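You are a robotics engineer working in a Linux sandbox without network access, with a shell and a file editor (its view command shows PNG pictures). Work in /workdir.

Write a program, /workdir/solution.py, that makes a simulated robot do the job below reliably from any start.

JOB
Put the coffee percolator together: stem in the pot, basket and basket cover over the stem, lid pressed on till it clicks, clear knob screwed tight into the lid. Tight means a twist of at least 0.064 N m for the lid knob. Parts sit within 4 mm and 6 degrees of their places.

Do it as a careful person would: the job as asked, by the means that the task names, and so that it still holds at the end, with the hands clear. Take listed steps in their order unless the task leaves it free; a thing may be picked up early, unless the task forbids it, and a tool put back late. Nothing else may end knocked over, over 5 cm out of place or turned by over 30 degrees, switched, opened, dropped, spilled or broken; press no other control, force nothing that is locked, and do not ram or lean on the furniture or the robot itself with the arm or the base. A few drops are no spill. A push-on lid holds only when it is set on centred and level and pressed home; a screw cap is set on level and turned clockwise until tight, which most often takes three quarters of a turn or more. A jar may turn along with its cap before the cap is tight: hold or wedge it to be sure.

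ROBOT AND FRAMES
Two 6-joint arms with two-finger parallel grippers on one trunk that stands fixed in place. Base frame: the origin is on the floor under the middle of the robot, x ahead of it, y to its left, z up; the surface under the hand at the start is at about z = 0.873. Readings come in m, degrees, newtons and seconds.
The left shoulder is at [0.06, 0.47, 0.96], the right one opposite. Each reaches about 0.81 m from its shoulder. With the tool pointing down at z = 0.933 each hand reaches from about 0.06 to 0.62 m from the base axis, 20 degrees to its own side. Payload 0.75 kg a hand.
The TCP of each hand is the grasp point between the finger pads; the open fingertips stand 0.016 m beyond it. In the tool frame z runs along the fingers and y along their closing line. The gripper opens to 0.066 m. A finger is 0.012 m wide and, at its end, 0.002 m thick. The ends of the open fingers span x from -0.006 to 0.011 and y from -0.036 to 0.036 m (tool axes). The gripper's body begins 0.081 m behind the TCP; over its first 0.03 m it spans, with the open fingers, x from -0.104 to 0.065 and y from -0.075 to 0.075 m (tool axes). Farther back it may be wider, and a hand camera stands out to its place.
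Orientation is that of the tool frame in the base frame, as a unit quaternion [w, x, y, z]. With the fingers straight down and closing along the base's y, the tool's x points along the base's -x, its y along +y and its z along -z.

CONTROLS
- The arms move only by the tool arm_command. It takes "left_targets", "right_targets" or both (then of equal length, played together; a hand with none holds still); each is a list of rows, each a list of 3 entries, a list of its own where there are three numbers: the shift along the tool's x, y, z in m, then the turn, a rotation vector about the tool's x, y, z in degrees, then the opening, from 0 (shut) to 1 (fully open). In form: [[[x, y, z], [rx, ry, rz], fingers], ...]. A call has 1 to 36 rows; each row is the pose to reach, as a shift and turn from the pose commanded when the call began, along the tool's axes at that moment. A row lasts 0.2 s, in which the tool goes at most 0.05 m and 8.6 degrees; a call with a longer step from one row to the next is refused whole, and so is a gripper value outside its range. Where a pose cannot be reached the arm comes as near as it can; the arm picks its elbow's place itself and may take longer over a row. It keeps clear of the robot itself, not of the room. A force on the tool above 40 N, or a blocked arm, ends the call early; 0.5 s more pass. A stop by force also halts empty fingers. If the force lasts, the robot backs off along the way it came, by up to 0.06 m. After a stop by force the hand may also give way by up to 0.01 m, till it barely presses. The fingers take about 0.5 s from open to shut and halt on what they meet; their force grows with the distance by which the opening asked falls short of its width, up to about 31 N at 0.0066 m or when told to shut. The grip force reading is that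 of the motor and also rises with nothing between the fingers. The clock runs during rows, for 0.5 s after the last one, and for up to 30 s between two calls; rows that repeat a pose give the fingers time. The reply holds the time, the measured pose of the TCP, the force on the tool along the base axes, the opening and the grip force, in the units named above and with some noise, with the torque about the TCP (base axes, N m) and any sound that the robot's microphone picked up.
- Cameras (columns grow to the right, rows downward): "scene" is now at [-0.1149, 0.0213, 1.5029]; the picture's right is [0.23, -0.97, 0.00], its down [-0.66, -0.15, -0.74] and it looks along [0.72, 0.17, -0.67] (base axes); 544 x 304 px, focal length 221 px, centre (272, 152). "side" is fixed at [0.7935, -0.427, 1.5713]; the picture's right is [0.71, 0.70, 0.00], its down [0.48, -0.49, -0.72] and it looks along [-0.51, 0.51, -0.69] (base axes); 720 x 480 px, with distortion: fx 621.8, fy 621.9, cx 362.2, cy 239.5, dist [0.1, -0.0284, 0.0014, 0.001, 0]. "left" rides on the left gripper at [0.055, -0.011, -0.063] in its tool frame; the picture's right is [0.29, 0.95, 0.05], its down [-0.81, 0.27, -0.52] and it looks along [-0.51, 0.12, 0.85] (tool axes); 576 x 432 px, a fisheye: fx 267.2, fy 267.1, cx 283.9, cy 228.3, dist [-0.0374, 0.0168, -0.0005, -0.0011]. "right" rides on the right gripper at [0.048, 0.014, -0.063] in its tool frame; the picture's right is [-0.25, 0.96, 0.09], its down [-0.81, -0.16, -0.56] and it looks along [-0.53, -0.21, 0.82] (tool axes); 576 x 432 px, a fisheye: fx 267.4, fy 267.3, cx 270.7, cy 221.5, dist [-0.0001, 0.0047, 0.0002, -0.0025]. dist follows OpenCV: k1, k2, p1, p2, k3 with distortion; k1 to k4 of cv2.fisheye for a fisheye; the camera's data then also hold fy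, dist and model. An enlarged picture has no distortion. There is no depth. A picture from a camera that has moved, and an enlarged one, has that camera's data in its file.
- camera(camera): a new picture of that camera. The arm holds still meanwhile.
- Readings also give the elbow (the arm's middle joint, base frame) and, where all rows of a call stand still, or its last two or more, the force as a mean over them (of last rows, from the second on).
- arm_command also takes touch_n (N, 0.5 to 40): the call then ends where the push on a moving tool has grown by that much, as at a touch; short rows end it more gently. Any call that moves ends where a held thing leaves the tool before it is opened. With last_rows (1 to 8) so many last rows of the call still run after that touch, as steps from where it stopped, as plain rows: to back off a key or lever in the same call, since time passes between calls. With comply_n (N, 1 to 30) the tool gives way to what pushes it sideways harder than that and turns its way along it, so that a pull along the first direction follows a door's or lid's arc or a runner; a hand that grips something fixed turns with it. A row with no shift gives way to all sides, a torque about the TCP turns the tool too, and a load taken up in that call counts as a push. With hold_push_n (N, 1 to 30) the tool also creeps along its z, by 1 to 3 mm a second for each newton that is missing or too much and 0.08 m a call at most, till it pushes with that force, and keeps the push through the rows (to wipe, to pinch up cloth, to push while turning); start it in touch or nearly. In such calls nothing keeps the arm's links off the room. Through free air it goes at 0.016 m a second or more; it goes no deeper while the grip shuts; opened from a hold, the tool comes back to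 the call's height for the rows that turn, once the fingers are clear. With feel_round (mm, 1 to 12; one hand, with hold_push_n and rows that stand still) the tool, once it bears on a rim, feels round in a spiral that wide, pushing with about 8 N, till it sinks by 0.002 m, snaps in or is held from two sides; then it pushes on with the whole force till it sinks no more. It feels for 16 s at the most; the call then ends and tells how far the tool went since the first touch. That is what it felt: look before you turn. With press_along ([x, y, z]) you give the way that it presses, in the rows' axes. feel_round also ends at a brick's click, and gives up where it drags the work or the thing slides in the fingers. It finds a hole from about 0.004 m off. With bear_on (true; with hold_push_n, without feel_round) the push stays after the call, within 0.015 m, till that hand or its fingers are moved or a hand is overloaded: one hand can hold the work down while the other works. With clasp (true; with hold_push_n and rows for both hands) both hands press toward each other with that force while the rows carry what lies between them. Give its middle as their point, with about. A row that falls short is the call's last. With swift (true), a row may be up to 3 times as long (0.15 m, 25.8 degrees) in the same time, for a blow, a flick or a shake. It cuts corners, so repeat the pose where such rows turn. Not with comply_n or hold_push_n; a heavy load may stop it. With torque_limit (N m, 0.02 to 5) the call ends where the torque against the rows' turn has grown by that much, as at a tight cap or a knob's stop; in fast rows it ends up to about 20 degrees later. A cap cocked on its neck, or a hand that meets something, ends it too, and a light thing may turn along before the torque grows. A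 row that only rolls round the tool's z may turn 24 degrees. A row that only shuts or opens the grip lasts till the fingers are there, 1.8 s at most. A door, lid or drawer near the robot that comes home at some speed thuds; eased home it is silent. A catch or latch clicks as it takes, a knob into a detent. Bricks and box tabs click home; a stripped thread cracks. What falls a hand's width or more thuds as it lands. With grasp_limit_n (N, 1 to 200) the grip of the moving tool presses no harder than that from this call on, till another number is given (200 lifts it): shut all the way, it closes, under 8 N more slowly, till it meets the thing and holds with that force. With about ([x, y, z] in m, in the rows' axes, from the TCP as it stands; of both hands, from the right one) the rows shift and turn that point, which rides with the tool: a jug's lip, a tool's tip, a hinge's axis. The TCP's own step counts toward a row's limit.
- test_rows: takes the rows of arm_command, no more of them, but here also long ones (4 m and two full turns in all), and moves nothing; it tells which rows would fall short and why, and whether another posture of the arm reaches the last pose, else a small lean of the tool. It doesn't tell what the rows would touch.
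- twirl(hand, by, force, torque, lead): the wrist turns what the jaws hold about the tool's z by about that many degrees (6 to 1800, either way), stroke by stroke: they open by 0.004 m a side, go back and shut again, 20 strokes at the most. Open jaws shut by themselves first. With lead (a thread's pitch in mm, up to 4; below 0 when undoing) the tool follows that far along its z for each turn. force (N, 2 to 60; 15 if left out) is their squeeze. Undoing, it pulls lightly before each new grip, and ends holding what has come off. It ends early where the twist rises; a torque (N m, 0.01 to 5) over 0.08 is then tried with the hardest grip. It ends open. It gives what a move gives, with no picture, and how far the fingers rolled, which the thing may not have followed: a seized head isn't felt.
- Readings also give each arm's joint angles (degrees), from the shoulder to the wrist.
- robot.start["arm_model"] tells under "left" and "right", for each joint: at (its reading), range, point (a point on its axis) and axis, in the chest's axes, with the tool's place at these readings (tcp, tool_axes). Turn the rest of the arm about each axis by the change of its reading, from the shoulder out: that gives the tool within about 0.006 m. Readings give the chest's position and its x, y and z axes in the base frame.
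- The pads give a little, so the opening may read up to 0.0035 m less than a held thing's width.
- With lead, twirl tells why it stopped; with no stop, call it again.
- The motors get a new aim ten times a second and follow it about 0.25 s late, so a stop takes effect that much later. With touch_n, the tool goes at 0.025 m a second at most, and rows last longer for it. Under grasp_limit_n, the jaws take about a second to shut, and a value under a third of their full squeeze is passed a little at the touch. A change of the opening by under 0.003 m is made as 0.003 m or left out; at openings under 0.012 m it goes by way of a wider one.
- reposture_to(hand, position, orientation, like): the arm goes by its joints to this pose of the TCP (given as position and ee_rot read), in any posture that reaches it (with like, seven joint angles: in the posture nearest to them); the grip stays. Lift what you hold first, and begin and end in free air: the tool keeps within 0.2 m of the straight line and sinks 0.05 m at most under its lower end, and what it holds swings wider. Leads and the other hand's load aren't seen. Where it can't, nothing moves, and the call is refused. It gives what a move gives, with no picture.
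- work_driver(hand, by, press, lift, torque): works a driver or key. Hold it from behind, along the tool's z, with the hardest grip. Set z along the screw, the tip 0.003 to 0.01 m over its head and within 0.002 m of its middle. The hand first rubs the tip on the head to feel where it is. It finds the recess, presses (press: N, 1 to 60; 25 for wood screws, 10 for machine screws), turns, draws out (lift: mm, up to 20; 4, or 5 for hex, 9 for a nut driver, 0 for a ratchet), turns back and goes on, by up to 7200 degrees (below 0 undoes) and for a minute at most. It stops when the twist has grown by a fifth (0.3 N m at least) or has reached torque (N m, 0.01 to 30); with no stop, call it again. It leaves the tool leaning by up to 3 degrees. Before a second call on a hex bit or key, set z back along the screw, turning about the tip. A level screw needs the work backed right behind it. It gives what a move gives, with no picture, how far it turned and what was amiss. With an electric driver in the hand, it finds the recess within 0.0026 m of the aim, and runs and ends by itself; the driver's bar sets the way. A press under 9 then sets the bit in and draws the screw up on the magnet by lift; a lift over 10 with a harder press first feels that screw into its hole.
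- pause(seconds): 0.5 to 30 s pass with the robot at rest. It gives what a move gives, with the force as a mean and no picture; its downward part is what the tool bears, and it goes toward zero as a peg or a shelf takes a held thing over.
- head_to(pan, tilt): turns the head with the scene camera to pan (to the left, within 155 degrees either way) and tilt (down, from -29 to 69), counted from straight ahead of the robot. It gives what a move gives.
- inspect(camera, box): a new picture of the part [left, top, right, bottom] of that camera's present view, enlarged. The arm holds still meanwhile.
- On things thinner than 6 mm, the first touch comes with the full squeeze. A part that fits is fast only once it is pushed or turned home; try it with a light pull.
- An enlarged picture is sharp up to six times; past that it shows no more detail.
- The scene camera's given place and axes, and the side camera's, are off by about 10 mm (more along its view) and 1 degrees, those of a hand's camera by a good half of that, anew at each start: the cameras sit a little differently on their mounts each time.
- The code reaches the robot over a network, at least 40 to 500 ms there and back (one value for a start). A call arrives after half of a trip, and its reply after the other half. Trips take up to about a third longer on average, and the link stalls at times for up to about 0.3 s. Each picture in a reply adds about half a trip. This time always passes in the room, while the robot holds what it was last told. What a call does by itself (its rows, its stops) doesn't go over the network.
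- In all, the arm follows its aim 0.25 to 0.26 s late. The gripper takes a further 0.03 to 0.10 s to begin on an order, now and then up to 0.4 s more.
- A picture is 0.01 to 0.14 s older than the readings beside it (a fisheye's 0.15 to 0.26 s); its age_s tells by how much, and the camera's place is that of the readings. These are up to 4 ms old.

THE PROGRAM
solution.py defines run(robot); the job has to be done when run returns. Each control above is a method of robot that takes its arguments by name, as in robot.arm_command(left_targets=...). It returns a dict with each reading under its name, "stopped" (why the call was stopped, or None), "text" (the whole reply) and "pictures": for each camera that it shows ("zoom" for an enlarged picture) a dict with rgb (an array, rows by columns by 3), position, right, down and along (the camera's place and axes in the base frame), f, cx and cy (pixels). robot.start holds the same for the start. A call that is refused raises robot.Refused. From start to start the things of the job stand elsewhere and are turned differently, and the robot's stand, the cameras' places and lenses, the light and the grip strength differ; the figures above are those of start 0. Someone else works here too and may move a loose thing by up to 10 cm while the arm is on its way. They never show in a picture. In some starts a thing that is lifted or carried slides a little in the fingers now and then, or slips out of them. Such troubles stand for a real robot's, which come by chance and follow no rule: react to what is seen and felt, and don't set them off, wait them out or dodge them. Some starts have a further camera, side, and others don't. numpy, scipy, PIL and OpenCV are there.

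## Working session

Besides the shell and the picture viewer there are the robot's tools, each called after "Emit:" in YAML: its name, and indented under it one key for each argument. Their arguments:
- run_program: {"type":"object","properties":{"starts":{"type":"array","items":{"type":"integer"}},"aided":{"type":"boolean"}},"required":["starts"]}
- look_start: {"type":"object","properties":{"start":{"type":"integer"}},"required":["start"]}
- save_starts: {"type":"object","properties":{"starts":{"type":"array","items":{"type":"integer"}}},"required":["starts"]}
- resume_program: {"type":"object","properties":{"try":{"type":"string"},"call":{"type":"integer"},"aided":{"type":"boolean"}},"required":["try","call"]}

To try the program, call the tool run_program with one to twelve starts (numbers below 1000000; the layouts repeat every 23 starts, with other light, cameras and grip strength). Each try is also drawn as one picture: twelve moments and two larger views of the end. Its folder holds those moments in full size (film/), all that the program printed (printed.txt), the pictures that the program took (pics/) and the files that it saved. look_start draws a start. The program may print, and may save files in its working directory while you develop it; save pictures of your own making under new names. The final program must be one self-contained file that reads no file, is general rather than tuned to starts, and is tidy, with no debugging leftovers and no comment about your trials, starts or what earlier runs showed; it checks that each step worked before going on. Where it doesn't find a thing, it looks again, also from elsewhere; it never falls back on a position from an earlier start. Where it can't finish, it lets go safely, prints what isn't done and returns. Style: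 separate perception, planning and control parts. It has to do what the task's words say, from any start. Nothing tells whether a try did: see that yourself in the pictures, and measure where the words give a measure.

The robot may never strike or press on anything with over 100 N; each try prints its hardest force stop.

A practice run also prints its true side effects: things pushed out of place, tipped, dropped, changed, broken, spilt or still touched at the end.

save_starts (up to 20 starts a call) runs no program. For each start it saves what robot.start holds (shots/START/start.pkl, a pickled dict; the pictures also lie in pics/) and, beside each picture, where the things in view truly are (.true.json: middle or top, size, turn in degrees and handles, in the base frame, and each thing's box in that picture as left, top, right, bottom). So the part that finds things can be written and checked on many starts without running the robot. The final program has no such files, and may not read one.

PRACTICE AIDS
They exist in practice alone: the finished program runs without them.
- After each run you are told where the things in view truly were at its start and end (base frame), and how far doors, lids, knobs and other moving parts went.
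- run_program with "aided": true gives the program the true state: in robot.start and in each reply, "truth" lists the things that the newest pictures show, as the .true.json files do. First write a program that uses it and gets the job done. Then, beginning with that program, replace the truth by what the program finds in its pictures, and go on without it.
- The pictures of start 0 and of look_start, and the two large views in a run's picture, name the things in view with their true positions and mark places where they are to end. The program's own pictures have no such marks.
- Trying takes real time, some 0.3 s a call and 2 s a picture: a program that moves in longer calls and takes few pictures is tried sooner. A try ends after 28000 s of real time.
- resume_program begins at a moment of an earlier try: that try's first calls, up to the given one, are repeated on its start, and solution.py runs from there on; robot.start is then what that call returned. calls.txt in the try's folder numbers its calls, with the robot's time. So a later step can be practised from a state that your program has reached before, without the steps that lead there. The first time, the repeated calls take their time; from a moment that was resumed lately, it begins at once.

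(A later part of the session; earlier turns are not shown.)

```bash
cd /workdir; cat src/l_skills.py src/n_job.py
```

```text
# ---------------------------------------------------------------------------
# Control: taking, setting down and fitting the parts
# ---------------------------------------------------------------------------

TIPS = np.array([0, 0, FINGERTIP])
# The twist that the wrist's own friction shows as, and the twist beyond it to which the knob is tightened (N m).
WRIST_DRAG, TIGHT = 0.09, 0.1
# The knob is turned in steps of 20 degrees; so many make up a stroke, and half a turn.
STROKE, HALF_TURN = 16, 9


class Hand(Scout):
    """A scout that also handles the parts."""

    def take(self, name, hold, yaw, axes=np.eye(3)):
        """Comes down on a part, or into the basket by its opening, and grips it."""
        arm, world = self.arm, self.world
        outward = axes[:, 2] if name == "basket" else UP
        above = outward * (world.shape(name).height - world.length(GRIPS[name][0]) + 0.012)
        arm.opening = opening_for(world, name)
        self.travel(taking(hold, grip_frame(world, name, axes), yaw).shifted(above + outward * 0.012))
        for _ in range(3):
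            moved = self.check_place(name)
            frame = grip_frame(world, name, axes)
            goal = taking(hold, frame, yaw)
            arm.line(goal.shifted(above), 0.008)
            if moved < 5 * MM:
                break
        arm.settle(goal.shifted(above), TIPS, 2 * MM, 4 * MM, 3)
        arm.line(goal, 0.008)
        blocked = norm(arm.miss(goal, TIPS)[:3]) > 6 * MM
        if blocked or norm(arm.settle(goal, TIPS, 1 * MM, 1.2 * MM, 4) / [3.5, 3.5, 5]) > MM:
            raise Trouble(f"the fingers do not get round the {name}")
        arm.shut()
        if not self.feels(name):
            raise Trouble(f"the fingers have not got hold of the {name}")
        pose = frame if world.lies(name) else world.poses[name]
        self.load, self.held = name, Body(world.shape(name), arm.tool.inverse() @ pose)

    def feels(self, name):
        width = self.world.length(GRIPS[name][1])
        return max(width - 5 * MM, 1 * MM) < self.arm.gap < width + 3 * MM

    def held_pose(self):
        return self.arm.tool @ self.held.pose

    def pick(self, name, grip):
        """Takes a part and lifts it clear."""
        world = self.world
        self.take(name, *grip)
        rise = hover_height(world) - world.poses[name].p[2] if world.in_pot(name) else 0.025
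        del world.poses[name]
        self.arm.line(self.arm.tool.shifted(UP * rise), 0.01)
        self.check_hold()

    def check_hold(self):
        """Looks at how the part lies in the fingers."""
        if not self.feels(self.load):
            raise Trouble(f"the {self.load} has slipped")
        sighting = (self.sight(self.load, 0.008, self.held_pose(), 5 * DEG)[1]
                    or self.sight(self.load, 0.016, self.held_pose(), 10 * DEG)[1])
        if sighting:
            self.held.pose = self.arm.tool.inverse() @ sighting.pose

    def let_go(self, rise=0.04):
        """Opens the fingers and draws them up off the part."""
        arm, name, pose = self.arm, self.load, self.held_pose()
        self.world.put(name, self.world.standing(pose.p) if self.world.stands(pose) else pose)
        self.load = self.held = None
        arm.grip(opening_for(self.world, name) - 0.007)
        self.lift(rise)

    def lift(self, rise):
        self.arm.line(self.arm.chain.raised(self.arm.tool, self.arm.tool.p[2] + rise), 0.01)

    def back_off(self):
        """Opens the empty fingers a little, and draws them up from whatever they are near."""
        if not self.parked():
            self.arm.grip(max(self.arm.opening, self.arm.gap + 0.012))
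            self.lift(0.04)

    def set_down(self, spot):
        """Stands the held part on the counter."""
        arm, name = self.arm, self.load
        costs = self.planner.standing_costs(name, self.held, Pose(spot))
        if costs.min() == np.inf:
            raise Trouble(f"there is no way to set the {name} down")
        yaw = YAWS[costs.argmin()]
        self.travel(carrying(self.held, spot + UP * 0.025, yaw))
        self.check_hold()
        arm.line(carrying(self.held, spot - UP * 2 * MM, yaw), 0.006, free=False)
        self.let_go()
        self.check_place(name)

    def draw_pot(self, spot):
        """Takes the pot by its rim, and draws it over the counter with most of its weight borne."""
        grip = self.planner.rim_grip(spot)[1]
        if not grip:
            raise Trouble("there is no way to take the pot")
        self.take("pot", *grip)
        arm, start = self.arm, self.arm.tool
        shift = (spot - self.world.poses["pot"].p) * [1, 1, 0]
        for step, pace in ((UP * 0.01, 0.004), (UP * 0.01 + shift, 0.01), (shift, 0.004)):
            arm.line(start.shifted(step), pace, free=False)
        self.let_go()
        self.check_place("pot", 0.02)

    def aim_for(self, name, yaw):
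        """Looks past the held part at what it goes into or over; returns the middle of that one's top."""
        world, mate = self.world, MATES[name]
        for _ in range(3):
            hover = carrying(self.held, np.r_[world.body(mate).top[:2], hover_height(world)], yaw)
            marks = np.vstack([world.body(part).crown() for part in ("pot", mate)])
            self.travel(*itertools.islice(self.planner.asides(self.camera.mount, self.held, hover, marks), 4))
            if self.check_place("pot") < 8 * MM:
                break
        top = world.body(mate).top
        sighting = mate != "pot" and self.sight(mate, 5 * MM, tilt=1 * DEG)[1]
        return point_at_height(sighting, sighting.shape.height, top[2]) if sighting else top

    def set_in(self, name):
        """Brings the held part down to its seat; the fingers stay shut."""
        arm, world = self.arm, self.world
        cost, yaw, drop = self.planner.fitting(name, self.held)
        if cost == np.inf:
            raise Trouble(f"the {name} cannot be brought to the pot as it is held")
        top = self.aim_for(name, yaw)
        hover = np.r_[top[:2], hover_height(world)]
        depth = top[2] - world.seat(name).p[2] - drop
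        self.check_hold()
        for aside in [0 * UP] * 2 + [1.5 * MM * heading(angle) for angle in YAWS[::9]]:
            arm.line(carrying(self.held, hover + aside, yaw), 0.01)
            if not self.held.shape.clear:
                self.check_hold()
            if self.lower(carrying(self.held, top + aside, yaw), depth):
                return
        arm.line(carrying(self.held, hover, yaw), 0.01)
        raise Trouble(f"the {name} does not go down to its seat")

    def lower(self, entry, depth):
        """Lowers the held part by depth from the pose at which it enters; tells whether it went in.

        A part that hangs on a chamfer is eased toward the middle.
        """
        arm, foot = self.arm, self.held.pose.p
        if self.load == "stem":
            entry, depth = entry.shifted(-UP * (depth - 0.008)), 0.008
        for height, across in ((9 * MM, 1.0 * MM), (3.5 * MM, 0.6 * MM)):
            arm.line(entry.shifted(UP * height), 0.012 if self.load == "stem" else 0.004)
            arm.settle(entry.shifted(UP * height), foot, across, 2 * MM, 6)
        for sunk in sorted({min(depth + 2 * MM, 0.011), depth + 2 * MM}):
            goal = entry.shifted(-UP * sunk)
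            arm.line(goal, 0.004 if sunk < 0.012 else 0.008, free=False)
            if -arm.miss(goal, foot)[2] > 6.5 * MM:
                return False
        for _ in range(2):
            miss = arm.miss(goal, foot)
            if -miss[2] > 3.5 * MM and norm(miss[:2]) > 0.7 * MM:
                arm.nudge(goal, foot, 0.6 * MM, 2 * MM, free=False)
        return self.load != "knob" or -arm.miss(goal, foot)[2] < 5.3 * MM

    def lid_clicked(self):
        """Whether the lid has been heard to click home, and not to pop off since."""
        sounds = [sound for sound in self.arm.sounds if sound in ("snap", "click", "pop")]
        return bool(sounds) and sounds[-1] != "pop"

    def press_home(self):
        """Pushes down what the fingers hold, ever harder, till the lid clicks."""
        arm, q, point = self.arm, self.arm.q, self.arm.tool.to_world(TIPS)
        for force in (6, 12, 16, 19, 22, 25, 28, 31):
            arm.send([arm.pushing(q, point, force)] * 4)
            if self.lid_clicked():
                break
        self.ease_off(force)

    def ease_off(self, force):
        arm = self.arm
        arm.send([arm.pushing(arm.q, arm.tool.to_world(TIPS), share * force) for share in (0.6, 0.3, 0, 0)])
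        arm.unsure[:] = True

    def seated(self, name):
        """Looks at a part that has been set in, notes where it is, and tells whether it sits right."""
        world = self.world
        self.check_place("pot")
        seat, shape = world.seat(name), world.shape(name)
        sighting = self.sight(name, 0.008, seat)[1]
        if not sighting:
            raise Missing(name)
        off = point_at_height(sighting, shape.height, seat.p[2] + shape.height) - UP * shape.height - seat.p
        high = sighting.at(shape.pivot)[2] - seat.p[2] - shape.pivot
        right = (norm(off[:2]) < 4 * MM and angle_between(sighting.pose.axis, UP) < 5 * DEG
                 and (abs(high) < 3.5 * MM or name == "stem"))
        world.put(name, seat.shifted(off * [1, 1, 0]) if right else sighting.pose)
        return right

    def grip_knob(self):
        """Shuts the fingers on the knob in the lid, with the wrist wound back all the way."""
        arm, world = self.arm, self.world
        arm.opening = opening_for(world, "knob")
        if norm(arm.tool.p - self.planner.over_lid(0.005).p) > 0.01:
            self.travel(self.planner.over_lid(0.035), self.planner.over_lid(0.028))
        else:
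            arm.follow([arm.joints_for(self.planner.over_lid(0.007))])
        self.check_place("pot", 0.01)
        goal = self.planner.over_lid(0.005)
        arm.line(goal, 0.008)
        arm.settle(goal, TIPS, 0.7 * MM, 1.5 * MM, 5)
        arm.shut()
        return self.feels("knob")

    def turn_knob(self, twists, force):
        """One clockwise stroke of the wrist on the gripped knob, pushing down; tells whether it came tight.

        A knob that is tight before half a turn sits cocked, and is turned back.
        """
        arm, roll = self.arm, np.eye(6)[5] * self.arm.chain.mirror
        aim, tight = arm.pushing(arm.q, arm.tool.to_world(TIPS), force), False
        arm.send([aim] * 3)
        for angle in np.arange(1, STROKE + 1) * 20 * DEG:
            arm.send([aim + roll * (angle - back) for back in (10 * DEG, 0, 0)])
            twists.append(arm.twist())
            if tight := min(twists[-2:]) > np.percentile(twists + [WRIST_DRAG] * 6, 40) + TIGHT:
                break
        if tight and len(twists) < HALF_TURN:
            arm.send([aim + roll * back for back in np.arange(angle, 0, -10 * DEG)])
        self.ease_off(force)
        if not self.lid_clicked():
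            self.press_home()
        arm.grip(opening_for(self.world, "knob"))
        return tight

    def take_off_knob(self):
        """Lifts the knob between the fingers off the lid, unless the lid comes along; tells whether it did."""
        arm, world = self.arm, self.world
        arm.shut()
        start = arm.tool
        self.lift(0.04)
        if not self.sight("lid", 0.008)[1]:
            arm.line(start, 0.006, free=False)
            arm.grip(opening_for(world, "knob"))
            return False
        self.load = world.fitted.pop()
        self.held = Body(world.shape("knob"), start.inverse() @ world.poses.pop("knob"))
        return True

    def give_up_load(self):
        """Lowers what is held till it rests on something, and lets it go."""
        arm = self.arm
        while (height := self.held_pose().p[2] - self.world.counter) > 1 * MM:
            goal = arm.tool.shifted(-UP * min(height + 2 * MM, 0.012))
            arm.line(goal, 0.006, free=False)
            if arm.tool.p[2] > goal.p[2] + 0.6 * min(height + 2 * MM, 0.012):
                break
        self.let_go()
# ---------------------------------------------------------------------------
# The job
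# ---------------------------------------------------------------------------

# The parts of each stage, and how far from the shoulder the pot should, and may, stand for them.
STAGES = [(("stem", "basket", "cover"), 0.53, 0.6), (("lid", "knob"), 0.45, 0.485)]


class Job(Crew):
    """Has the hands put the parts together, and gets over troubles on the way."""

    def __init__(self, robot):
        super().__init__(robot)
        self.missing, self.elusive, self.moved, self.twists = set(), set(), [], []
        self.surveyed = self.upset = self.tight = False

    def relocate(self, name, pot_spot):
        """Moves a part to where the working hand gets at it, off the pot's way; tells whether it could."""
        if self.moved.count(name) > 4:
            return False
        plans = [(*hand.planner.relocation(name, self.worker.planner, pot_spot), hand) for hand in self.hands]
        cost, spot, hand = min(plans, key=lambda plan: plan[0] + (not plan[2].calibrated))
        if cost < np.inf:
            grip = self.ready(hand).planner.grip(name, spot)[1]
            if not grip:
                raise Trouble(f"there is no way to move the {name}")
            lay = self.world.lies(name)
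            hand.pick(name, grip)
            hand.set_down(spot)
            self.moved.append(name)
            if lay and name == "knob":
                self.missing.add(name)
        return cost < np.inf

    def bring_pot(self, name):
        """One step toward having the pot near enough to fit that part; tells whether it made one."""
        foot = self.world.poses["pot"].p
        names, wanted, limit = next(stage for stage in STAGES if name in stage[0])
        bearable = wanted + 0.02 if name == "stem" and "pot" not in self.moved else limit + 0.01
        planners = [hand.planner for hand in self.hands]
        spot, mover, blockers = plan_pot_move(planners, names, (wanted, limit, bearable))
        if blockers:
            return any(self.relocate(blocker, spot) for blocker in blockers)
        if norm(spot - foot) > 0.01:
            self.ready(self.hands[mover]).draw_pot(spot)
            self.moved.append("pot")
        return norm(spot - foot) > 0.01

    def fetch(self, name):
        """One step toward having that part in the working hand, with the pot near enough."""
        world, hand = self.world, self.worker
        if not world.in_pot(name) and self.bring_pot(name):
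            return
        cost, grip = hand.planner.grip(name)
        awkward = cost > 4 + 6 * self.moved.count(name) or (world.lies(name) and not world.in_pot(name))
        if awkward and self.relocate(name, world.poses["pot"].p):
            return
        if grip:
            self.ready(hand).pick(name, grip)
        elif not any(self.relocate(other, world.poses["pot"].p) for other in world.crowding(name)):
            raise Trouble(f"there is no way to take the {name}")

    def fit(self, name):
        self.worker.set_in(name)
        if name == "lid":
            self.worker.press_home()
        self.worker.let_go(0.06)

    def is_home(self, name):
        """Whether a part in the pot sits right. That is heard of the lid, and felt of the knob as it is turned."""
        world, hand = self.world, self.ready(self.worker)
        if name in ("lid", "knob"):
            if hand.lid_clicked():
                world.put(name, world.seat(name))
            return hand.lid_clicked()
        if world.lies(name) or norm(world.poses[name].p - world.seat(name).p) > 0.025:
            return False
        if norm(hand.arm.tool.p - world.body("pot").top) > 0.12:
            hand.face(world.body("pot").top, "pot")
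        return hand.seated(name)

    def tighten(self):
        """One stroke on the knob. If it jams early, or a hard push does not make it take, it is set in afresh."""
        world, hand, twists = self.world, self.ready(self.worker), self.twists
        if not hand.grip_knob():
            del world.poses[world.fitted.pop()]
            twists.clear()
            self.elusive.add("knob")
            raise Missing("knob")
        hard = len(twists) == 3 * STROKE
        tight = hand.turn_knob(twists, 18 if hard else 9) and not hard
        if len(twists) < HALF_TURN or (len(twists) >= 6 * STROKE and not tight):
            if not hand.take_off_knob():
                raise Trouble("the knob neither comes tight nor comes off")
            twists.clear()
            self.elusive.add("knob")
            self.put_aside(hand)
        elif tight:
            if not hand.lid_clicked():
                raise Trouble("the lid has come loose")
            self.tight = True

    def put_aside(self, hand):
        spot = hand.planner.resting_place(hand.load, hand.held, self.worker.planner)
        if spot is None:
            raise Trouble(f"there is no place to set the {hand.load} down")
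        hand.set_down(spot)

    def recover(self):
        """After a trouble: notes what a hand has lost, and frees the hands, unless only the pot has moved."""
        world = self.world
        for hand in self.hands:
            name = hand.load
            if name and not hand.feels(name):
                self.missing.add(name)
                self.elusive.add(name)
                world.put(name, world.standing(hand.held_pose().p))
                hand.load = hand.held = None
            if not hand.load:
                hand.back_off()
            elif name == "pot" or norm(hand.held_pose().p - world.seat(name).p) < 5 * MM:
                hand.give_up_load()
            elif not self.missing:
                self.put_aside(hand)
        self.upset = False

    def step(self):
        """Does the next thing that the state of the work calls for."""
        world = self.world
        name = next((name for name in ORDER if name not in world.fitted), None)
        if self.upset:
            self.recover()
        elif not self.surveyed:
            self.survey()
            self.missing, self.surveyed = self.strayed(), True
        elif self.missing or name not in [*world.poses, self.worker.load, None]:
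            self.regain("pot" if "pot" in self.missing else min(self.missing, default=name))
        elif not name:
            self.tighten()
        elif self.worker.load:
            self.fit(name)
        elif world.in_pot(name) and self.is_home(name):
            world.fitted.append(name)
        else:
            self.fetch(name)

    def regain(self, name):
        """Seeks a part; thoroughly if it may have fallen, or has been sought before."""
        found = self.seek(name, thorough=name in self.elusive)
        self.elusive.add(name)
        if not found:
            raise Trouble(f"the {name} cannot be found")
        self.missing.discard(name)

    def assemble(self):
        """Works till the knob is tight or the same trouble keeps coming; returns the troubles met."""
        troubles = []
        for _ in range(120):
            try:
                self.step()
            except (Trouble, self.robot.Refused) as trouble:
                self.upset = True
                if isinstance(trouble, Missing):
                    self.missing.add(trouble.name)
                troubles.append(str(trouble))
            if self.tight or len(troubles) > 25 or (troubles and troubles.count(troubles[-1]) > 5):
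                break
        return troubles

    def leave(self):
        """Sets down whatever is still held, and takes the hands clear."""
        for hand in self.hands:
            for release in (self.put_aside, Hand.give_up_load):
                with contextlib.suppress(Trouble, self.robot.Refused):
                    if hand.load:
                        release(hand)
            with contextlib.suppress(Trouble, self.robot.Refused):
                if self.first_view:
                    hand.back_off()
                    hand.park()


def run(robot):
    job = Job(robot)
    troubles = job.assemble()
    job.leave()
    if not job.tight:
        undone = [f"the {name} is not fitted" for name in ORDER if name not in job.world.fitted]
        print("Not done:", "; ".join([*undone, "the knob is not screwed tight", *troubles[-1:]]))
```

```bash
cd /workdir; cat runs/054_start165/log.txt | cut -c1-200 | tail -90; ls runs/054_start162 | head -80
```

```text
[8 6s]   v0 find lid scene rests 1 lk 1.30 [412.3 -40.7 863.6] 1.00
[8 6s]   v0 find basket scene rests 1 lk 1.31 [494.3 289.  858.3] 1.00
[8 6s]   v0 find cover scene rests 1 lk 1.40 [411.4 172.4 851.8] 1.00
[8 6s] CALIBRATE left 6
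[10 17s]   fingers 0.90
[12 18s]   fingers 0.86
[12 18s] FACE left [344.7 266.5 937.5] stem
[14 23s]   v1 stem sc 0.77 sh 1.00 lk 1.31 r50 d [-13.9  33.2   8.2] tilt [-0.6  2.2]
[15 23s]   v2 basket sc 0.20 sh 0.92 lk 0.33 r30 d [-21.   -4.8   4.7] tilt [-0.2 -0.1]
[15 23s] FACE left [377.4 212.9 876.3] cover
[17 32s]   v3 cover sc 0.23 sh 1.00 lk 0.33 r22 d [-15. -21. -22.] tilt [ 0.2 -2.1]
[17 32s] FACE left [462.6 334.8 888.8] basket
[19 37s]   v4 basket sc 0.31 sh 1.00 lk 0.49 r22 d [ -9.1 -45.  -35.4] tilt [-0.4 -1.2]
[20 37s]   v5 cover sc 0.54 sh 1.00 lk 1.00 r26 d [ -9.8 -39.3   4.6] tilt [2.  3.2]
[21 37s]   v6 lid sc 0.92 sh 0.82 lk 1.60 r29 d [-36.1 -12.8  -4.4] tilt [-1.7  1.4]
[21 37s] FACE left [395.9   9.8 894.5] lid
[23 45s]   v7 lid sc 0.24 sh 1.00 lk 0.32 r26 d [  9.3 -29.7 -21.9] tilt [0.7 1. ]
[23 45s] FACE left [526.4 114.7 942.4] pot
[25 50s]   v8 pot sc 0.61 sh 0.90 lk 0.94 r26 d [ -3.5 -37.    0.5] tilt [ 0.1 -1.2]
[26 50s]   v9 lid sc 0.77 sh 0.75 lk 1.41 r25 d [ -3.1 -29.3  -3.3] tilt [-0.7 -1.7]
[26 50s] FACE left [343.7 294.5 939.4] stem
[28 57s]   v10 stem sc 0.16 sh 0.92 lk 0.24 r17 d [12.5 -7.   6.2] tilt [-0.4 -2.1]
[29 57s]   v11 cover sc 0.79 sh 0.91 lk 1.41 r20 d [  1.4 -11.9   7. ] tilt [-1.8  0.5]
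[30 57s]   v12 basket sc 0.89 sh 0.97 lk 1.56 r17 d [-4.3 -3.3  2.1] tilt [-0.9  0. ]
[35 64s]   v13 find knob scene rests 1 lk 1.31 [300.3 118.6 880.8] 1.00
[35 64s] FACE left [306.4 120.2 886.5] knob
[37 74s]   v14 examine knob sc 0.80 sh 1.00 [308.3 118.8 885.5] tilt 0 way -131
[42 92s]   v15 basket sc 0.85 sh 1.00 lk 1.33 r8 d [ 0.8  0.5 -0.2] tilt [-0.   0.4]
[42 92s]   v16 pot sc 0.79 sh 0.98 lk 1.27 r8 d [ 2.4  0.6 -1.6] tilt [0.5 0.2]
[42 92s]   v17 cover sc 0.90 sh 1.00 lk 1.39 r8 d [ 4.3  1.3 -5.7] tilt [-0.8 -0.8]
[42 92s]   v18 stem sc 0.37 sh 1.00 lk 0.43 r8 d [ 10.2  23.2 -28. ] tilt [-4.5  3.1]
[42 92s]   v19 lid sc 0.83 sh 1.00 lk 1.28 r8 d [-4.4  0.5  5.3] tilt [0.3 0.2]
[42 92s] SEEK  stem
[42 92s] FACE left [330.1 301.  943.3] stem
[44 100s]   v20 find stem left rests 1 lk 1.15 [363.3 179.9 893.1] 1.00
[44 100s] TAKE left stem
[46 108s]   v21 stem sc 0.16 sh 0.44 lk 0.35 r15 d [ 9.8 -2.4  5.8] tilt [ 1.4 -1.4]
[46 108s] TROUBLE the stem is not where it was expected
[46 108s] RECOVER 
[48 113s] SEEK  stem
[48 113s] FACE left [368.  175.2 948.8] stem
[51 117s]   v22 find stem left rests 1 lk 1.03 [370.2 178.  892.7] 0.99
[51 117s] FACE left [366.2 187.6 948.2] stem
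[53 120s]   v23 examine stem sc 0.66 sh 0.48 [367.9 190.5 914.5] tilt 9 way 113
[53 120s] TAKE left stem
[55 135s]   v24 stem sc 0.21 sh 0.36 lk 0.38 r15 d [ 0.5  7.  11. ] tilt [ 0.  -0.8]
[55 135s] TROUBLE the stem is not where it was expected
[55 135s] RECOVER 
[57 139s] SEEK  stem
[57 139s] FACE left [364.2 197.9 941.3] stem
[60 144s]   v25 find stem left rests 1 None
[60 144s]   v26 find stem left rests 35 None
[60 144s]   v27 find stem left rests 38 lk 1.06 [370.  178.3 887.8] 0.98
[60 144s] FACE left [368.5 191.2 951.4] stem
[62 168s]   v28 examine stem sc 0.72 sh 1.00 [369.3 190.7 956.4] tilt 9 way 101
[62 168s] TAKE left stem
[64 193s]   v29 stem sc 0.21 sh 0.43 lk 0.40 r15 d [ 5.3 -8.4  3. ] tilt [-0.3  2.4]
[64 193s] TROUBLE the stem is not where it was expected
[64 193s] RECOVER 
[66 197s] SEEK  stem
[66 197s] FACE left [368.6 193.8 948.5] stem
[69 202s]   v30 find stem left rests 1 lk 1.05 [370.2 179.2 892.1] 1.00
[69 202s] FACE left [372.7 181.9 948. ] stem
[71 206s]   v31 examine stem sc 0.61 sh 1.00 [370.2 186.8 954.4] tilt 7 way 90
[71 206s]   v32 find stem left rests 35 None
[71 206s]   v33 find stem left rests 38 lk 1.17 [370.2 178.6 890.1] 0.99
[71 206s] FACE left [370.  193.1 947.1] stem
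[73 237s]   v34 examine stem sc 0.78 sh 0.48 [369.3 187.1 932.6] tilt 10 way 92
[73 237s] TAKE left stem
[75 263s]   v35 stem sc 0.25 sh 0.38 lk 0.39 r15 d [-1.2  6.1 14.9] tilt [0.5 1.2]
[75 263s] TROUBLE the stem is not where it was expected
[75 263s] RECOVER 
[77 267s] SEEK  stem
[77 267s] FACE left [369.  193.9 942. ] stem
[80 271s]   v36 find stem left rests 1 lk 1.06 [370.3 179.4 890.8] 1.00
[80 271s] FACE left [372.9 185.  948. ] stem
[82 275s]   v37 examine stem sc 0.71 sh 0.58 [372.3 180.4 921.6] tilt 9 way 102
[82 275s] TAKE left stem
[84 289s]   v38 stem sc 0.19 sh 0.42 lk 0.31 r15 d [  3.4 -11.    1.3] tilt [2.2 1.7]
[84 289s] TROUBLE the stem is not where it was expected
[84 289s] RECOVER 
[86 293s] SEEK  stem
[86 293s] FACE left [371.1 188.1 939.8] stem
[89 298s]   v39 find stem left rests 1 lk 1.01 [370.3 179.3 891.7] 1.00
[89 298s] FACE left [373.3 182.6 948.4] stem
[91 301s]   v40 examine stem sc 0.71 sh 0.58 [372.7 181.5 927.6] tilt 8 way 100
[91 301s] TAKE left stem
[93 316s]   v41 stem sc 0.22 sh 0.42 lk 0.30 r15 d [ -1.1 -13.9   0.6] tilt [4.6 3.3]
[93 316s] TROUBLE the stem is not where it was expected
[96 325s] END
calls.txt
film
film.png
log.txt
pics
printed.txt
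solution.py
state_c044.pkl
state_c058.pkl
state_c088.pkl
state_c090.pkl
state_survey.pkl
v001_stem.jpg
v001_stem.pkl
v002_cover.jpg
v002_cover.pkl
v003_basket.jpg
v003_basket.pkl
v004_cover.jpg
v004_cover.pkl
v005_basket.jpg
v005_basket.pkl
v006_pot.jpg
v006_pot.pkl
v007_pot.jpg
v007_pot.pkl
v008_stem.jpg
v008_stem.pkl
v009_cover.jpg
v009_cover.pkl
v010_stem.jpg
v010_stem.pkl
v011_cover.jpg
v011_cover.pkl
v012_basket.jpg
v012_basket.pkl
v013_pot.jpg
v013_pot.pkl
v014_find_knob.jpg
v014_find_knob.pkl
v015_exam_knob.jpg
v015_exam_knob.pkl
v016_cover.jpg
v016_cover.pkl
v017_stem.jpg
v017_stem.pkl
v018_basket.jpg
v018_basket.pkl
v019_lid.jpg
v019_lid.pkl
v020_pot.jpg
v020_pot.pkl
v021_pot.jpg
v021_pot.pkl
v022_pot.jpg
v022_pot.pkl
v023_stem.jpg
v023_stem.pkl
v024_stem.jpg
v024_stem.pkl
v025_pot.jpg
v025_pot.pkl
v026_stem.jpg
v026_stem.pkl
v027_stem.jpg
v027_stem.pkl
v028_pot.jpg
v028_pot.pkl
v029_stem.jpg
v029_stem.pkl
v030_basket.jpg
v030_basket.pkl
v031_basket.jpg
v031_basket.pkl
v032_pot.jpg
v032_pot.pkl
v033_find_pot.jpg
v033_find_pot.pkl
v034_find_pot.jpg
v034_find_pot.pkl
```

```bash
cd /workdir; cat dev/mont.py; head -12 runs/054_start165/log.txt | cut -c1-200; cat runs/054_start165/printed.txt | tail -40 | cut -c1-250; echo; cat runs/054_start162/printed.txt | tail -30 | cut -c1-250
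```

```text
import sys,cv2,numpy as np
def mont(ims,cols,w,out,labels=None,h=None):
    ims=[cv2.imread(i) if isinstance(i,str) else i for i in ims]
    h=h or max(int(round(i.shape[0]*w/i.shape[1])) for i in ims); T=[]
    for k,i in enumerate(ims):
        if i.ndim==2: i=cv2.cvtColor(i,cv2.COLOR_GRAY2BGR)
        s=min(w/i.shape[1],h/i.shape[0]); j=cv2.resize(i,None,fx=s,fy=s,interpolation=cv2.INTER_AREA if s<1 else cv2.INTER_CUBIC)[:h,:w]
        t=np.zeros((h,w,3),np.uint8); t[:j.shape[0],:j.shape[1]]=j
        if labels: cv2.putText(t,str(labels[k]),(3,14),0,0.45,(0,0,0),3); cv2.putText(t,str(labels[k]),(3,14),0,0.45,(0,255,255),1)
        T.append(t)
    while len(T)%cols: T.append(np.zeros_like(T[0]))
    cv2.imwrite(out,np.vstack([np.hstack(T[r:r+cols]) for r in range(0,len(T),cols)]))
if __name__=='__main__':
    mont(sys.argv[3:],int(sys.argv[1]),int(sys.argv[2]),'/workdir/view/m.png',[a.split('/')[-1] for a in sys.argv[3:]])
[0 0s] SURVEY 
[8 6s]   v0 find pot scene rests 1 lk 1.24 [553.4  71.5 858.3] 1.00
[8 6s]   v0 find stem scene rests 1 lk 1.22 [359.2 267.1 858.5] 1.00
[8 6s]   v0 find lid scene rests 1 lk 1.30 [412.3 -40.7 863.6] 1.00
[8 6s]   v0 find basket scene rests 1 lk 1.31 [494.3 289.  858.3] 1.00
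[8 6s]   v0 find cover scene rests 1 lk 1.40 [411.4 172.4 851.8] 1.00
[8 6s] CALIBRATE left 6
[10 17s]   fingers 0.90
[12 18s]   fingers 0.86
[12 18s] FACE left [344.7 266.5 937.5] stem
[14 23s]   v1 stem sc 0.77 sh 1.00 lk 1.31 r50 d [-13.9  33.2   8.2] tilt [-0.6  2.2]
[15 23s]   v2 basket sc 0.20 sh 0.92 lk 0.33 r30 d [-21.   -4.8   4.7] tilt [-0.2 -0.1]
Not done: the stem is not fitted; the basket is not fitted; the cover is not fitted; the lid is not fitted; the knob is not fitted; the knob is not screwed tight; the stem is not where it was expected

Not done: the basket is not fitted; the cover is not fitted; the lid is not fitted; the knob is not fitted; the knob is not screwed tight; the pot is not where it was expected
```

View /workdir/runs/054_start162/v032_pot.jpg

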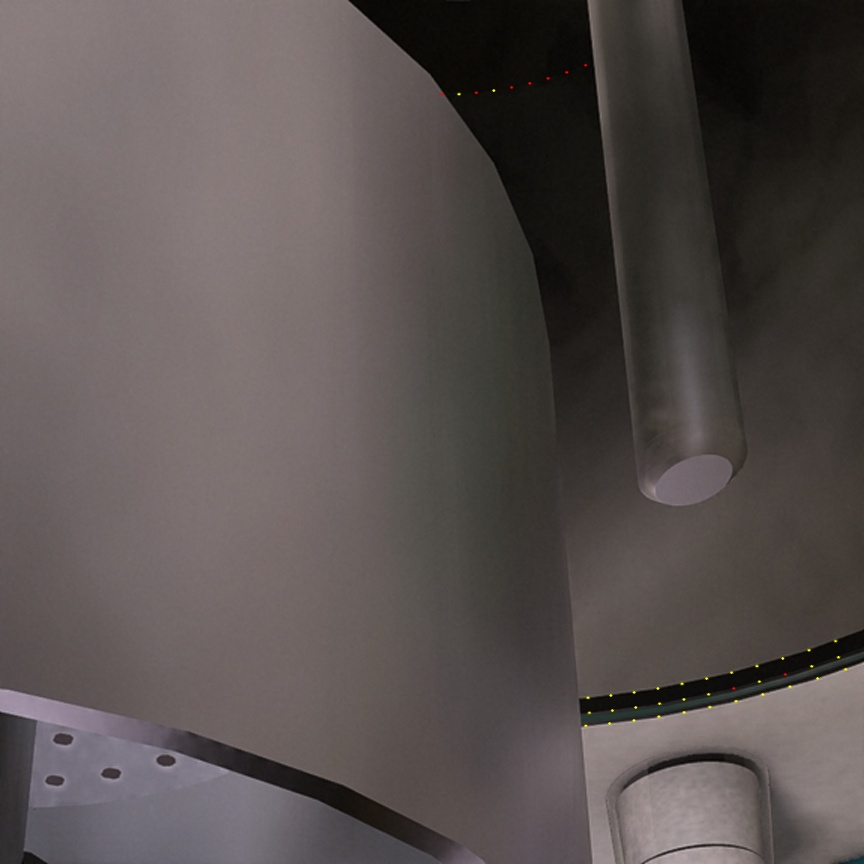

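```bash
cd /workdir; cat src/c_vision.py src/d_calibration.py src/f_eyes.py
```

```text
# ---------------------------------------------------------------------------
# Perception: fitting shapes to the edges in a picture
# ---------------------------------------------------------------------------

def camera_pose(picture):
    axes = np.c_[picture["right"], picture["down"], picture["along"]]
    return Pose(picture["position"], Rotation.from_matrix(axes).as_matrix())


def sample(image, pixels):
    return cv2.remap(image, pixels.astype(np.float32), None, cv2.INTER_LINEAR,
                     borderMode=cv2.BORDER_REPLICATE)


class View:
    """A picture without distortion, and the pose of its camera."""

    SLANTS = 12

    def __init__(self, picture, pose):
        self.rgb, self.focal, self.pose = picture["rgb"], picture["f"], pose
        self.centre = np.array([picture["cx"], picture["cy"]]) - 0.5
        self.size = np.array(self.rgb.shape[1::-1])
        self.image = cv2.GaussianBlur(self.rgb.astype(np.float32), (0, 0), 0.7)
        self._distances = None

    def project(self, points):
        local = self.pose.to_local(points)
        return local[..., :2] / np.maximum(local[..., 2:], 1e-4) * self.focal + self.centre

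    def holds(self, pixels, margin=3):
        return np.all((pixels >= margin) & (pixels <= self.size - 1 - margin), axis=-1)

    def pixels_per_metre(self, point):
        return self.focal / max(self.pose.to_local(point)[2], 0.02)

    def trace(self, points, tangents):
        """Pixels of edge points, and the edges' normals in the picture."""
        pixels = self.project(points)
        along = unit(self.project(points + tangents * 1e-4) - pixels)
        return pixels, np.c_[-along[:, 1], along[:, 0]]

    def slant_of(self, normals):
        angle = np.arctan2(normals[:, 1], normals[:, 0])
        return np.rint(angle / np.pi * self.SLANTS).astype(int) % self.SLANTS

    def distances(self):
        """For each slant and pixel: how far the nearest edge of that slant is."""
        if self._distances is None:
            soft = cv2.GaussianBlur(self.image, (0, 0), 1.0)
            gx, gy = cv2.Sobel(soft, -1, 1, 0) / 8, cv2.Sobel(soft, -1, 0, 1) / 8
            third = np.full(3, 1 / 3, np.float32)
            a, b = (gx * gx - gy * gy) @ third, (2 * gx * gy) @ third
            angle, strength = 0.5 * np.arctan2(b, a), np.sqrt(np.hypot(a, b))
            grid = np.dstack(np.indices(angle.shape, dtype=np.float32)[::-1])
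            across = np.dstack([np.cos(angle), np.sin(angle)])
            beside = {k: sample(strength, grid + k * across) for k in (-3, -1, 1, 3)}
            edge = ((strength >= np.maximum(beside[-1], beside[1]))
                    & (strength - np.minimum(beside[-3], beside[3]) > 0.9))
            rows, columns = np.nonzero(edge)
            maps = np.ones((self.SLANTS,) + edge.shape, np.uint8)
            for k, plain in enumerate(maps):
                alike = abs(wrap(2 * (angle[edge] - k * np.pi / self.SLANTS))) < 2 * np.pi / self.SLANTS
                plain[rows[alike], columns[alike]] = 0
            self._distances = np.array([cv2.distanceTransform(m, cv2.DIST_L2, 3) for m in maps])
        return self._distances

    def agreement(self, pixels, slants, spread):
        """How well edges of these slants lie at these pixels; mere clutter counts less."""
        inside = self.holds(pixels, 0)
        x, y = np.moveaxis(np.rint(pixels * inside[..., None]).astype(int), -1, 0)
        along, across = [np.exp(-0.5 * (self.distances()[k, y, x].clip(0, 6 * spread) / spread) ** 2)
                         for k in (slants, (slants + self.SLANTS // 2) % self.SLANTS)]
        return along * (1 - 0.4 * across) * inside

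    def match(self, pixels, normals, spread):
        """Offset along each normal to the likeliest edge, and its weight from 0 to 1."""
        reach = int(np.ceil(3 * spread)) + 2
        steps = np.arange(-reach, reach + 1.0)
        line = pixels[:, None] + steps[None, :, None] * normals[:, None]
        along = np.c_[normals[:, 1], -normals[:, 0]][:, None]
        strip = sum(sample(self.image, line + k * along) for k in range(-2, 3)) / 5
        slope = np.sqrt((((strip[:, 2:] - strip[:, :-2]) / 2) ** 2).mean(axis=2))
        a, b, c = slope[:, :-2], slope[:, 1:-1], slope[:, 2:]
        peak = (b > a) & (b >= c)
        offset = steps[2:-2] + peak * 0.5 * (a - c) / np.minimum(a - 2 * b + c, -1e-6)
        weight = peak * b ** 4 / (b ** 4 + 1.6 ** 4) * np.exp(-0.5 * (offset / spread) ** 2)
        best = np.arange(len(pixels)), (weight * b ** 0.3).argmax(axis=1)
        return offset[best], weight[best]

    def open_outline(self, body, screens):
        """The body's edge points that are in the picture and behind none of the screens."""
        points, tangents = body.outline(self.pose.p)
        shown = self.holds(self.project(points))
        for screen in screens:
            shown &= ~screen.hides(points, self.pose.p)
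        return points[shown], tangents[shown], shown.mean() if len(shown) else 0.0


class Sighting(Body):
    """A body as fitted in one view.

    score: share of its open outline that lies on edges, long straight ones counting less;
    shown: share of the outline that is open; weight: inverse covariance of a shift and turn of its pose.
    """

    def __init__(self, shape, pose, eye, score=0.0, shown=0.0, weight=None):
        super().__init__(shape, pose)
        self.eye, self.score, self.shown, self.weight = eye, score, shown, weight

    def merit(self):
        return self.score * min(1.0, 0.7 + self.shown)

    def sure(self):
        return self.score > 0.52 and self.shown > 0.15

    def unmistakable(self):
        """Whether it is to be believed even as the best of many guesses."""
        return self.sure() and (self.merit() > 0.56 if self.shape.clear else self.score > 0.65)


def refine(view, body, screens, spread, tilt=3 * DEG, upright=UP):
    """Pulls a body onto the edges that lie within about spread pixels of its outline."""
    pose = body.pose
    for width in np.r_[spread, np.geomspace(max(spread, 1.2), 1.2, 9), 1.2]:
        points, tangents, shown = view.open_outline(Body(body.shape, pose), screens)
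        if len(points) < 20:
            return Sighting(body.shape, pose, view.pose)
        pixels, normals = view.trace(points, tangents)
        offset, weight = view.match(pixels, normals, width)
        local = view.pose.to_local(points)
        pull = np.c_[normals, -(normals * local[:, :2]).sum(1) / local[:, 2]] @ view.pose.R.T
        pull *= view.focal / local[:, 2:]
        J = np.c_[pull, np.cross(points - pose.p, pull)]
        stiffness = weight / (2 * width) ** 2
        H = J.T @ (J * stiffness[:, None])
        prior = np.diag([0.01 ** -2] * 3 + [tilt ** -2] * 3)
        prior[3:, 3:] += np.outer(pose.axis, pose.axis) * 1e4
        righting = np.r_[0, 0, 0, np.cross(pose.axis, upright)] / tilt ** 2
        pose = pose.nudged(np.linalg.solve(H + prior, J.T @ (stiffness * offset) + righting))
    slants = view.slant_of(normals)
    crowding = np.maximum(np.bincount(slants)[slants], 2 * len(slants) / view.SLANTS)
    return Sighting(body.shape, pose, view.pose, np.average(weight, weights=1 / crowding), shown, H)


def best_apart(places, scores, apart, count):
    """Indices of the best scores whose places lie some way apart."""
    scores, chosen = np.array(scores, float), []
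    while len(chosen) < count and len(scores) and scores.max() > -np.inf:
        chosen.append(int(scores.argmax()))
        scores[norm(places - places[chosen[-1]]) < apart] = -np.inf
    return chosen


def lattice(*axes):
    return np.stack(np.meshgrid(*axes), axis=-1).reshape(-1, len(axes))


def search_shift(view, body, screens, steps, counts, keep):
    """The body at its best shifts, up to so many steps across and along the line of sight."""
    points, tangents, _ = view.open_outline(body, screens)
    if len(points) < 20:
        return [body]
    stride = len(points) // 150 + 1
    points, tangents = points[::stride], tangents[::stride]
    slants = view.slant_of(view.trace(points, tangents)[1])
    pivot = body.at(body.shape.pivot)
    weight = np.exp(-abs((points - pivot) @ body.pose.axis) / 0.06)
    grid = lattice(*[np.arange(-count, count + 1) for count in counts])
    axes = swing(view.pose.axis, unit(pivot - view.pose.p)) @ view.pose.R
    shifts = (grid * steps) @ axes.T
    spread = max(1.2, 0.6 * steps[0] * view.pixels_per_metre(pivot))
    scores = view.agreement(view.project(points + shifts[:, None]), slants, spread) @ weight
    return [Body(body.shape, body.pose.shifted(shifts[i])) for i in best_apart(grid, scores, 1.9, keep)]


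def search_tilt(view, body, screens, reach):
    """The body at its best tilt about its pivot."""
    points, tangents, _ = view.open_outline(body, screens)
    if len(points) < 20:
        return body
    pivot = body.at(body.shape.pivot)
    side = np.linspace(-reach, reach, 21)
    tilts = lattice(side, side, [0]) @ body.pose.R.T
    moved = points + np.cross(tilts[:, None], points - pivot)
    spread = max(1.5, 0.05 * reach * body.shape.height * view.pixels_per_metre(pivot))
    scores = view.agreement(view.project(moved), view.slant_of(view.trace(points, tangents)[1]), spread)
    R = turn(tilts[scores.sum(axis=1).argmax()])
    return Body(body.shape, Pose(pivot + R @ (body.pose.p - pivot), R @ body.pose.R))


def locate(view, guess, screens, reach, tilt=3 * DEG, depth=None):
    """The best sighting of a body within reach, and within about twice tilt, of a guess."""
    step = np.clip(reach / 8, 1 * MM, 2.5 * MM)
    stretch = np.clip(0.7 * norm(guess.pose.p - view.pose.p) / guess.shape.radius, 1, 12)
    steps = step * np.array([1, 1, stretch])
    counts = np.ceil([reach, reach, reach if depth is None else depth] / steps)
    sightings = []
    for body in search_shift(view, guess, screens, steps, counts, 4):
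        body = search_shift(view, body, screens, steps / 2.5, (3, 3, 3), 1)[0]
        if body.shape.height > 0.1:
            body = search_tilt(view, body, screens, 2 * tilt)
        spread = np.clip(1.2 * MM * view.pixels_per_metre(body.at(body.shape.pivot)), 2, 5)
        sightings.append(refine(view, body, screens, spread, tilt, guess.pose.axis))
    return max(sightings, key=Sighting.merit)
# ---------------------------------------------------------------------------
# Perception: calibrating arms and cameras on the parts that stand on the counter
# ---------------------------------------------------------------------------

class Calibration:
    """Joint offsets, camera mount errors, the parts' scale and the counter's height."""

    OFFSETS = {"left": slice(0, 6), "right": slice(6, 12)}
    MOUNTS = {"left": slice(12, 18), "right": slice(18, 24), "scene": slice(24, 30)}
    SCALE, COUNTER, SIZE = 30, 31, 32
    SPREAD = np.r_[np.tile([0.8, 0.5, 0.5, 2.0, 1.5, 2.5], 2) * DEG,
                   np.tile([5 * MM, 5 * MM, 9 * MM, 0.4 * DEG, 0.4 * DEG, 0.4 * DEG], 2),
                   8 * MM, 8 * MM, 18 * MM, 0.8 * DEG, 0.8 * DEG, 0.8 * DEG, 0.04, 15 * MM]
    FLOOR = np.diag(np.r_[[0.3 * MM] * 3, [0.3 * DEG] * 2] ** 2)

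    def __init__(self, chains, counter):
        self.chains = chains
        self.prior = np.r_[np.zeros(self.SCALE), 1.0, counter]
        self.state = self.prior.copy()
        self.covariance = np.diag(self.SPREAD ** 2)
        self.sightings, self.mount_fits, self.anchors, self.marks = [], [], [], {}

    @property
    def scale(self):
        return self.state[self.SCALE]

    @property
    def counter(self):
        return self.state[self.COUNTER]

    def offsets(self, side):
        return self.state[self.OFFSETS[side]]

    def mount(self, camera):
        return Pose().nudged(self.state[self.MOUNTS[camera]])

    def tool(self, side, q):
        return self.chains[side].forward(q + self.offsets(side))

    def eye(self, camera, q, bracket):
        """True pose of a camera whose read pose is bracket (in the tool frame for a hand's)."""
        carrier = self.tool(camera, q) if camera in self.chains else Pose()
        return carrier @ bracket @ self.mount(camera)

    def sensitivity(self, camera, q, eye, point):
        """How the place and tilt of a thing seen at that point change with the state."""
        J = np.zeros((6, len(self.state)))
        if camera in self.chains:
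            J[:, self.OFFSETS[camera]] = self.chains[camera].jacobian(q + self.offsets(camera), point)
        J[:, self.MOUNTS[camera]] = np.block([[eye.R, np.cross(eye.R.T, point - eye.p).T],
                                              [np.zeros((3, 3)), eye.R]])
        J[:3, self.SCALE] = (point - eye.p) / self.scale
        return J[:5]

    def doubt(self, camera, q, eye, point):
        """Standard deviation of where that camera would see the point."""
        J = self.sensitivity(camera, q, eye, point)[:3, :self.SIZE]
        return np.sqrt(np.linalg.eigvalsh(J @ self.covariance @ J.T)[-1])

    def add_fingers(self, shot, fingers):
        """Takes in a fit of the fingers, made in the tool frame."""
        error = Pose().step_to(shot.bracket.inverse() @ fingers.pose.inverse() @ fingers.eye)
        R = fingers.eye.R
        J = np.block([[R, np.cross(R.T, fingers.pose.p - fingers.eye.p).T], [np.zeros((3, 3)), R]])
        floor = np.diag(np.r_[[0.3 * MM] * 3, [0.3 * DEG] * 3] ** 2)
        weight = np.linalg.inv(np.linalg.inv(fingers.weight + np.eye(6)) + floor)
        self.mount_fits.append((shot.camera, error, J.T @ weight @ J))
        self.solve()

    def add_mark(self, name, place, known=False):
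        """Makes a part's place one of the unknowns; a known place ties a new camera to the earlier ones."""
        self.marks[name] = len(self.state)
        self.state = np.r_[self.state, place[:2]]
        if known:
            self.anchors.append((slice(self.marks[name], len(self.state)), place[:2]))

    def add_standing(self, name, shot, sighting):
        """Takes in a sighting of a marked part that stands upright on the counter."""
        seen = sighting.eye.inverse() @ sighting.pose
        seen.p /= sighting.shape.scale
        spread = np.linalg.inv(sighting.weight[:5, :5] + np.eye(5)) + self.FLOOR
        self.sightings.append((shot.camera, shot.q, shot.bracket, seen, np.linalg.inv(spread),
                               self.marks[name]))
        self.solve()

    def solve(self):
        for softness in (3000.0, 100.0, 15.0, 15.0):
            H = np.diag(np.r_[self.SPREAD ** -2, np.ones(len(self.state) - self.SIZE)])
            g = np.zeros(len(self.state))
            g[:self.SIZE] = (self.prior - self.state[:self.SIZE]) / self.SPREAD ** 2
            for camera, error, weight in self.mount_fits:
                part = self.MOUNTS[camera]
                H[part, part] += weight
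                g[part] += weight @ (error - self.state[part])
            for part, place in self.anchors:
                error = self.state[part] - place
                trust = 1 / ((1.5 * MM) ** 2 + error @ error / softness)
                H[part, part] += trust * np.eye(2)
                g[part] -= trust * error
            for camera, q, bracket, seen, weight, mark in self.sightings:
                eye = self.eye(camera, q, bracket)
                pose = eye @ Pose(seen.p * self.scale, seen.R)
                place = [mark, mark + 1, self.COUNTER]
                error = np.r_[pose.p - self.state[place], np.cross(UP, pose.axis)[:2]]
                J = self.sensitivity(camera, q, eye, pose.p)
                J[[0, 1, 2], place] = -1
                trust = weight / (1 + error @ weight @ error / softness)
                H += J.T @ trust @ J
                g -= J.T @ trust @ error
            covariance = np.linalg.inv(H)
            self.state = self.state + covariance @ g
        self.covariance = covariance[:self.SIZE, :self.SIZE]
# ---------------------------------------------------------------------------
# Perception: taking pictures
# ---------------------------------------------------------------------------

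class Shot(View):
    """A view together with the readings at which it was taken."""

    def __init__(self, picture, camera, q, bracket, calibration):
        super().__init__(picture, calibration.eye(camera, q, bracket))
        self.camera, self.q, self.bracket = camera, q, bracket


def joined(first, second, axis):
    """Two adjoining pictures as one, the second brought to the brightness of the first."""
    ours, theirs = np.take(first, [-2, -1], axis).mean(axis), np.take(second, [0, 1], axis).mean(axis)
    bright = theirs.mean(axis=1) >= 0.9 * np.median(theirs.mean(axis=1))
    gain = np.median((ours[bright] + 1) / (theirs[bright] + 1), axis=0)
    return np.concatenate([first, (second * gain).clip(0, 255).astype(np.uint8)], axis)


def reduced(picture, factor):
    """The picture with fewer pixels, on which faint edges stand out from the grain."""
    rgb = cv2.resize(picture["rgb"], None, fx=factor, fy=factor, interpolation=cv2.INTER_AREA)
    return dict(picture, rgb=rgb, **{key: picture[key] * factor for key in ("f", "cx", "cy")})


class Camera:
    """The scene camera, or that of an arm."""

    def __init__(self, robot, name, calibration, arm=None):
        self.robot, self.name, self.calibration, self.arm = robot, name, calibration, arm
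        self.adopt(robot.start["pictures"].get(name) or self.picture())

    def picture(self):
        return self.robot.camera(camera=self.name)["pictures"][self.name]

    def adopt(self, picture):
        self.lens, self.bracket = picture, self.bracket_of(picture)
        self.size = np.array(picture["rgb"].shape[1::-1])

    def bracket_of(self, picture):
        carrier = self.arm.chain.forward(self.q) if self.arm else Pose()
        return carrier.inverse() @ camera_pose(picture)

    @property
    def q(self):
        return self.arm.q if self.arm else None

    @property
    def mount(self):
        return self.bracket @ self.calibration.mount(self.name)

    @property
    def pose(self):
        return self.calibration.eye(self.name, self.q, self.bracket)

    def doubt(self, point):
        return self.calibration.doubt(self.name, self.q, self.pose, point)

    def pixels(self, local):
        """Where points in the camera's frame lie in its plain picture."""
        lens, local = self.lens, np.atleast_2d(local)
        if lens.get("model") == "fisheye":
            angle = np.arctan2(norm(local[:, :2]), local[:, 2])
            bent = angle * np.polyval([*lens["dist"][3::-1], 1], angle ** 2)
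            flat = unit(local[:, :2]) * bent[:, None]
        else:
            flat = local[:, :2] / np.maximum(local[:, 2:], 0.01)
        return flat * [lens["f"], lens.get("fy", lens["f"])] + [lens["cx"], lens["cy"]]

    def zoom(self, box):
        return self.robot.inspect(camera=self.name, box=[int(round(b)) for b in box])["pictures"]["zoom"]

    def shot(self, picture):
        return Shot(picture, self.name, self.q, self.bracket_of(picture), self.calibration)

    def overview(self):
        """The middle of the view, put together from four enlarged pictures."""
        middle, size = self.size // 2 + [10, 8], self.size // 4
        tiles = [self.zoom(np.r_[corner, corner + size]) for corner in middle + lattice([-1, 0], [-1, 0]) * size]
        rows = [joined(left["rgb"], right["rgb"], 1) for left, right in (tiles[:2], tiles[2:])]
        return self.shot(dict(tiles[0], rgb=joined(*rows, 0)))

    def wide(self):
        """The widest picture that is of use."""
        return self.shot(self.zoom(np.tile(self.size // 2, 2) + [-180, -196, 180, 164]))

    def look(self, bodies, margin):
        """An enlarged picture of the places of some bodies, with a margin (in m) round them."""
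        local = self.pose.to_local(np.vstack([body.extent() for body in bodies]))
        pixels, pad = self.pixels(local), margin * self.lens["f"] / norm(local)[:, None]
        limit = np.minimum(self.size / 2, 185 if self.arm else np.inf)
        first, last = self.size / 2 - limit, self.size / 2 + limit
        low = np.clip((pixels - pad).min(axis=0), first, last - 40)
        high = np.clip((pixels + pad).max(axis=0), low + 40, last)
        picture = self.zoom(np.r_[low, high])
        if bodies[0].shape.clear:
            picture = reduced(picture, np.clip(local[:, 2].mean() / picture["f"] / (0.25 * MM), 0.1, 1))
        return self.shot(picture)

    def calibrate_mount(self):
        """Finds how a hand's camera sits on its bracket, from where it sees the fingers."""
        shot = self.shot(self.zoom(self.size[[0, 1, 0, 1]] * [0.2, 0.23, 0.78, 0.97]))
        shot.pose = shot.bracket @ self.calibration.mount(self.name)
        fingers = locate(shot, Body(Fingers(self.arm.gap), Pose()), [], 16 * MM, 0.5 * DEG, 20 * MM)
        if fingers.score > 0.45:
            self.calibration.add_fingers(shot, fingers)
```

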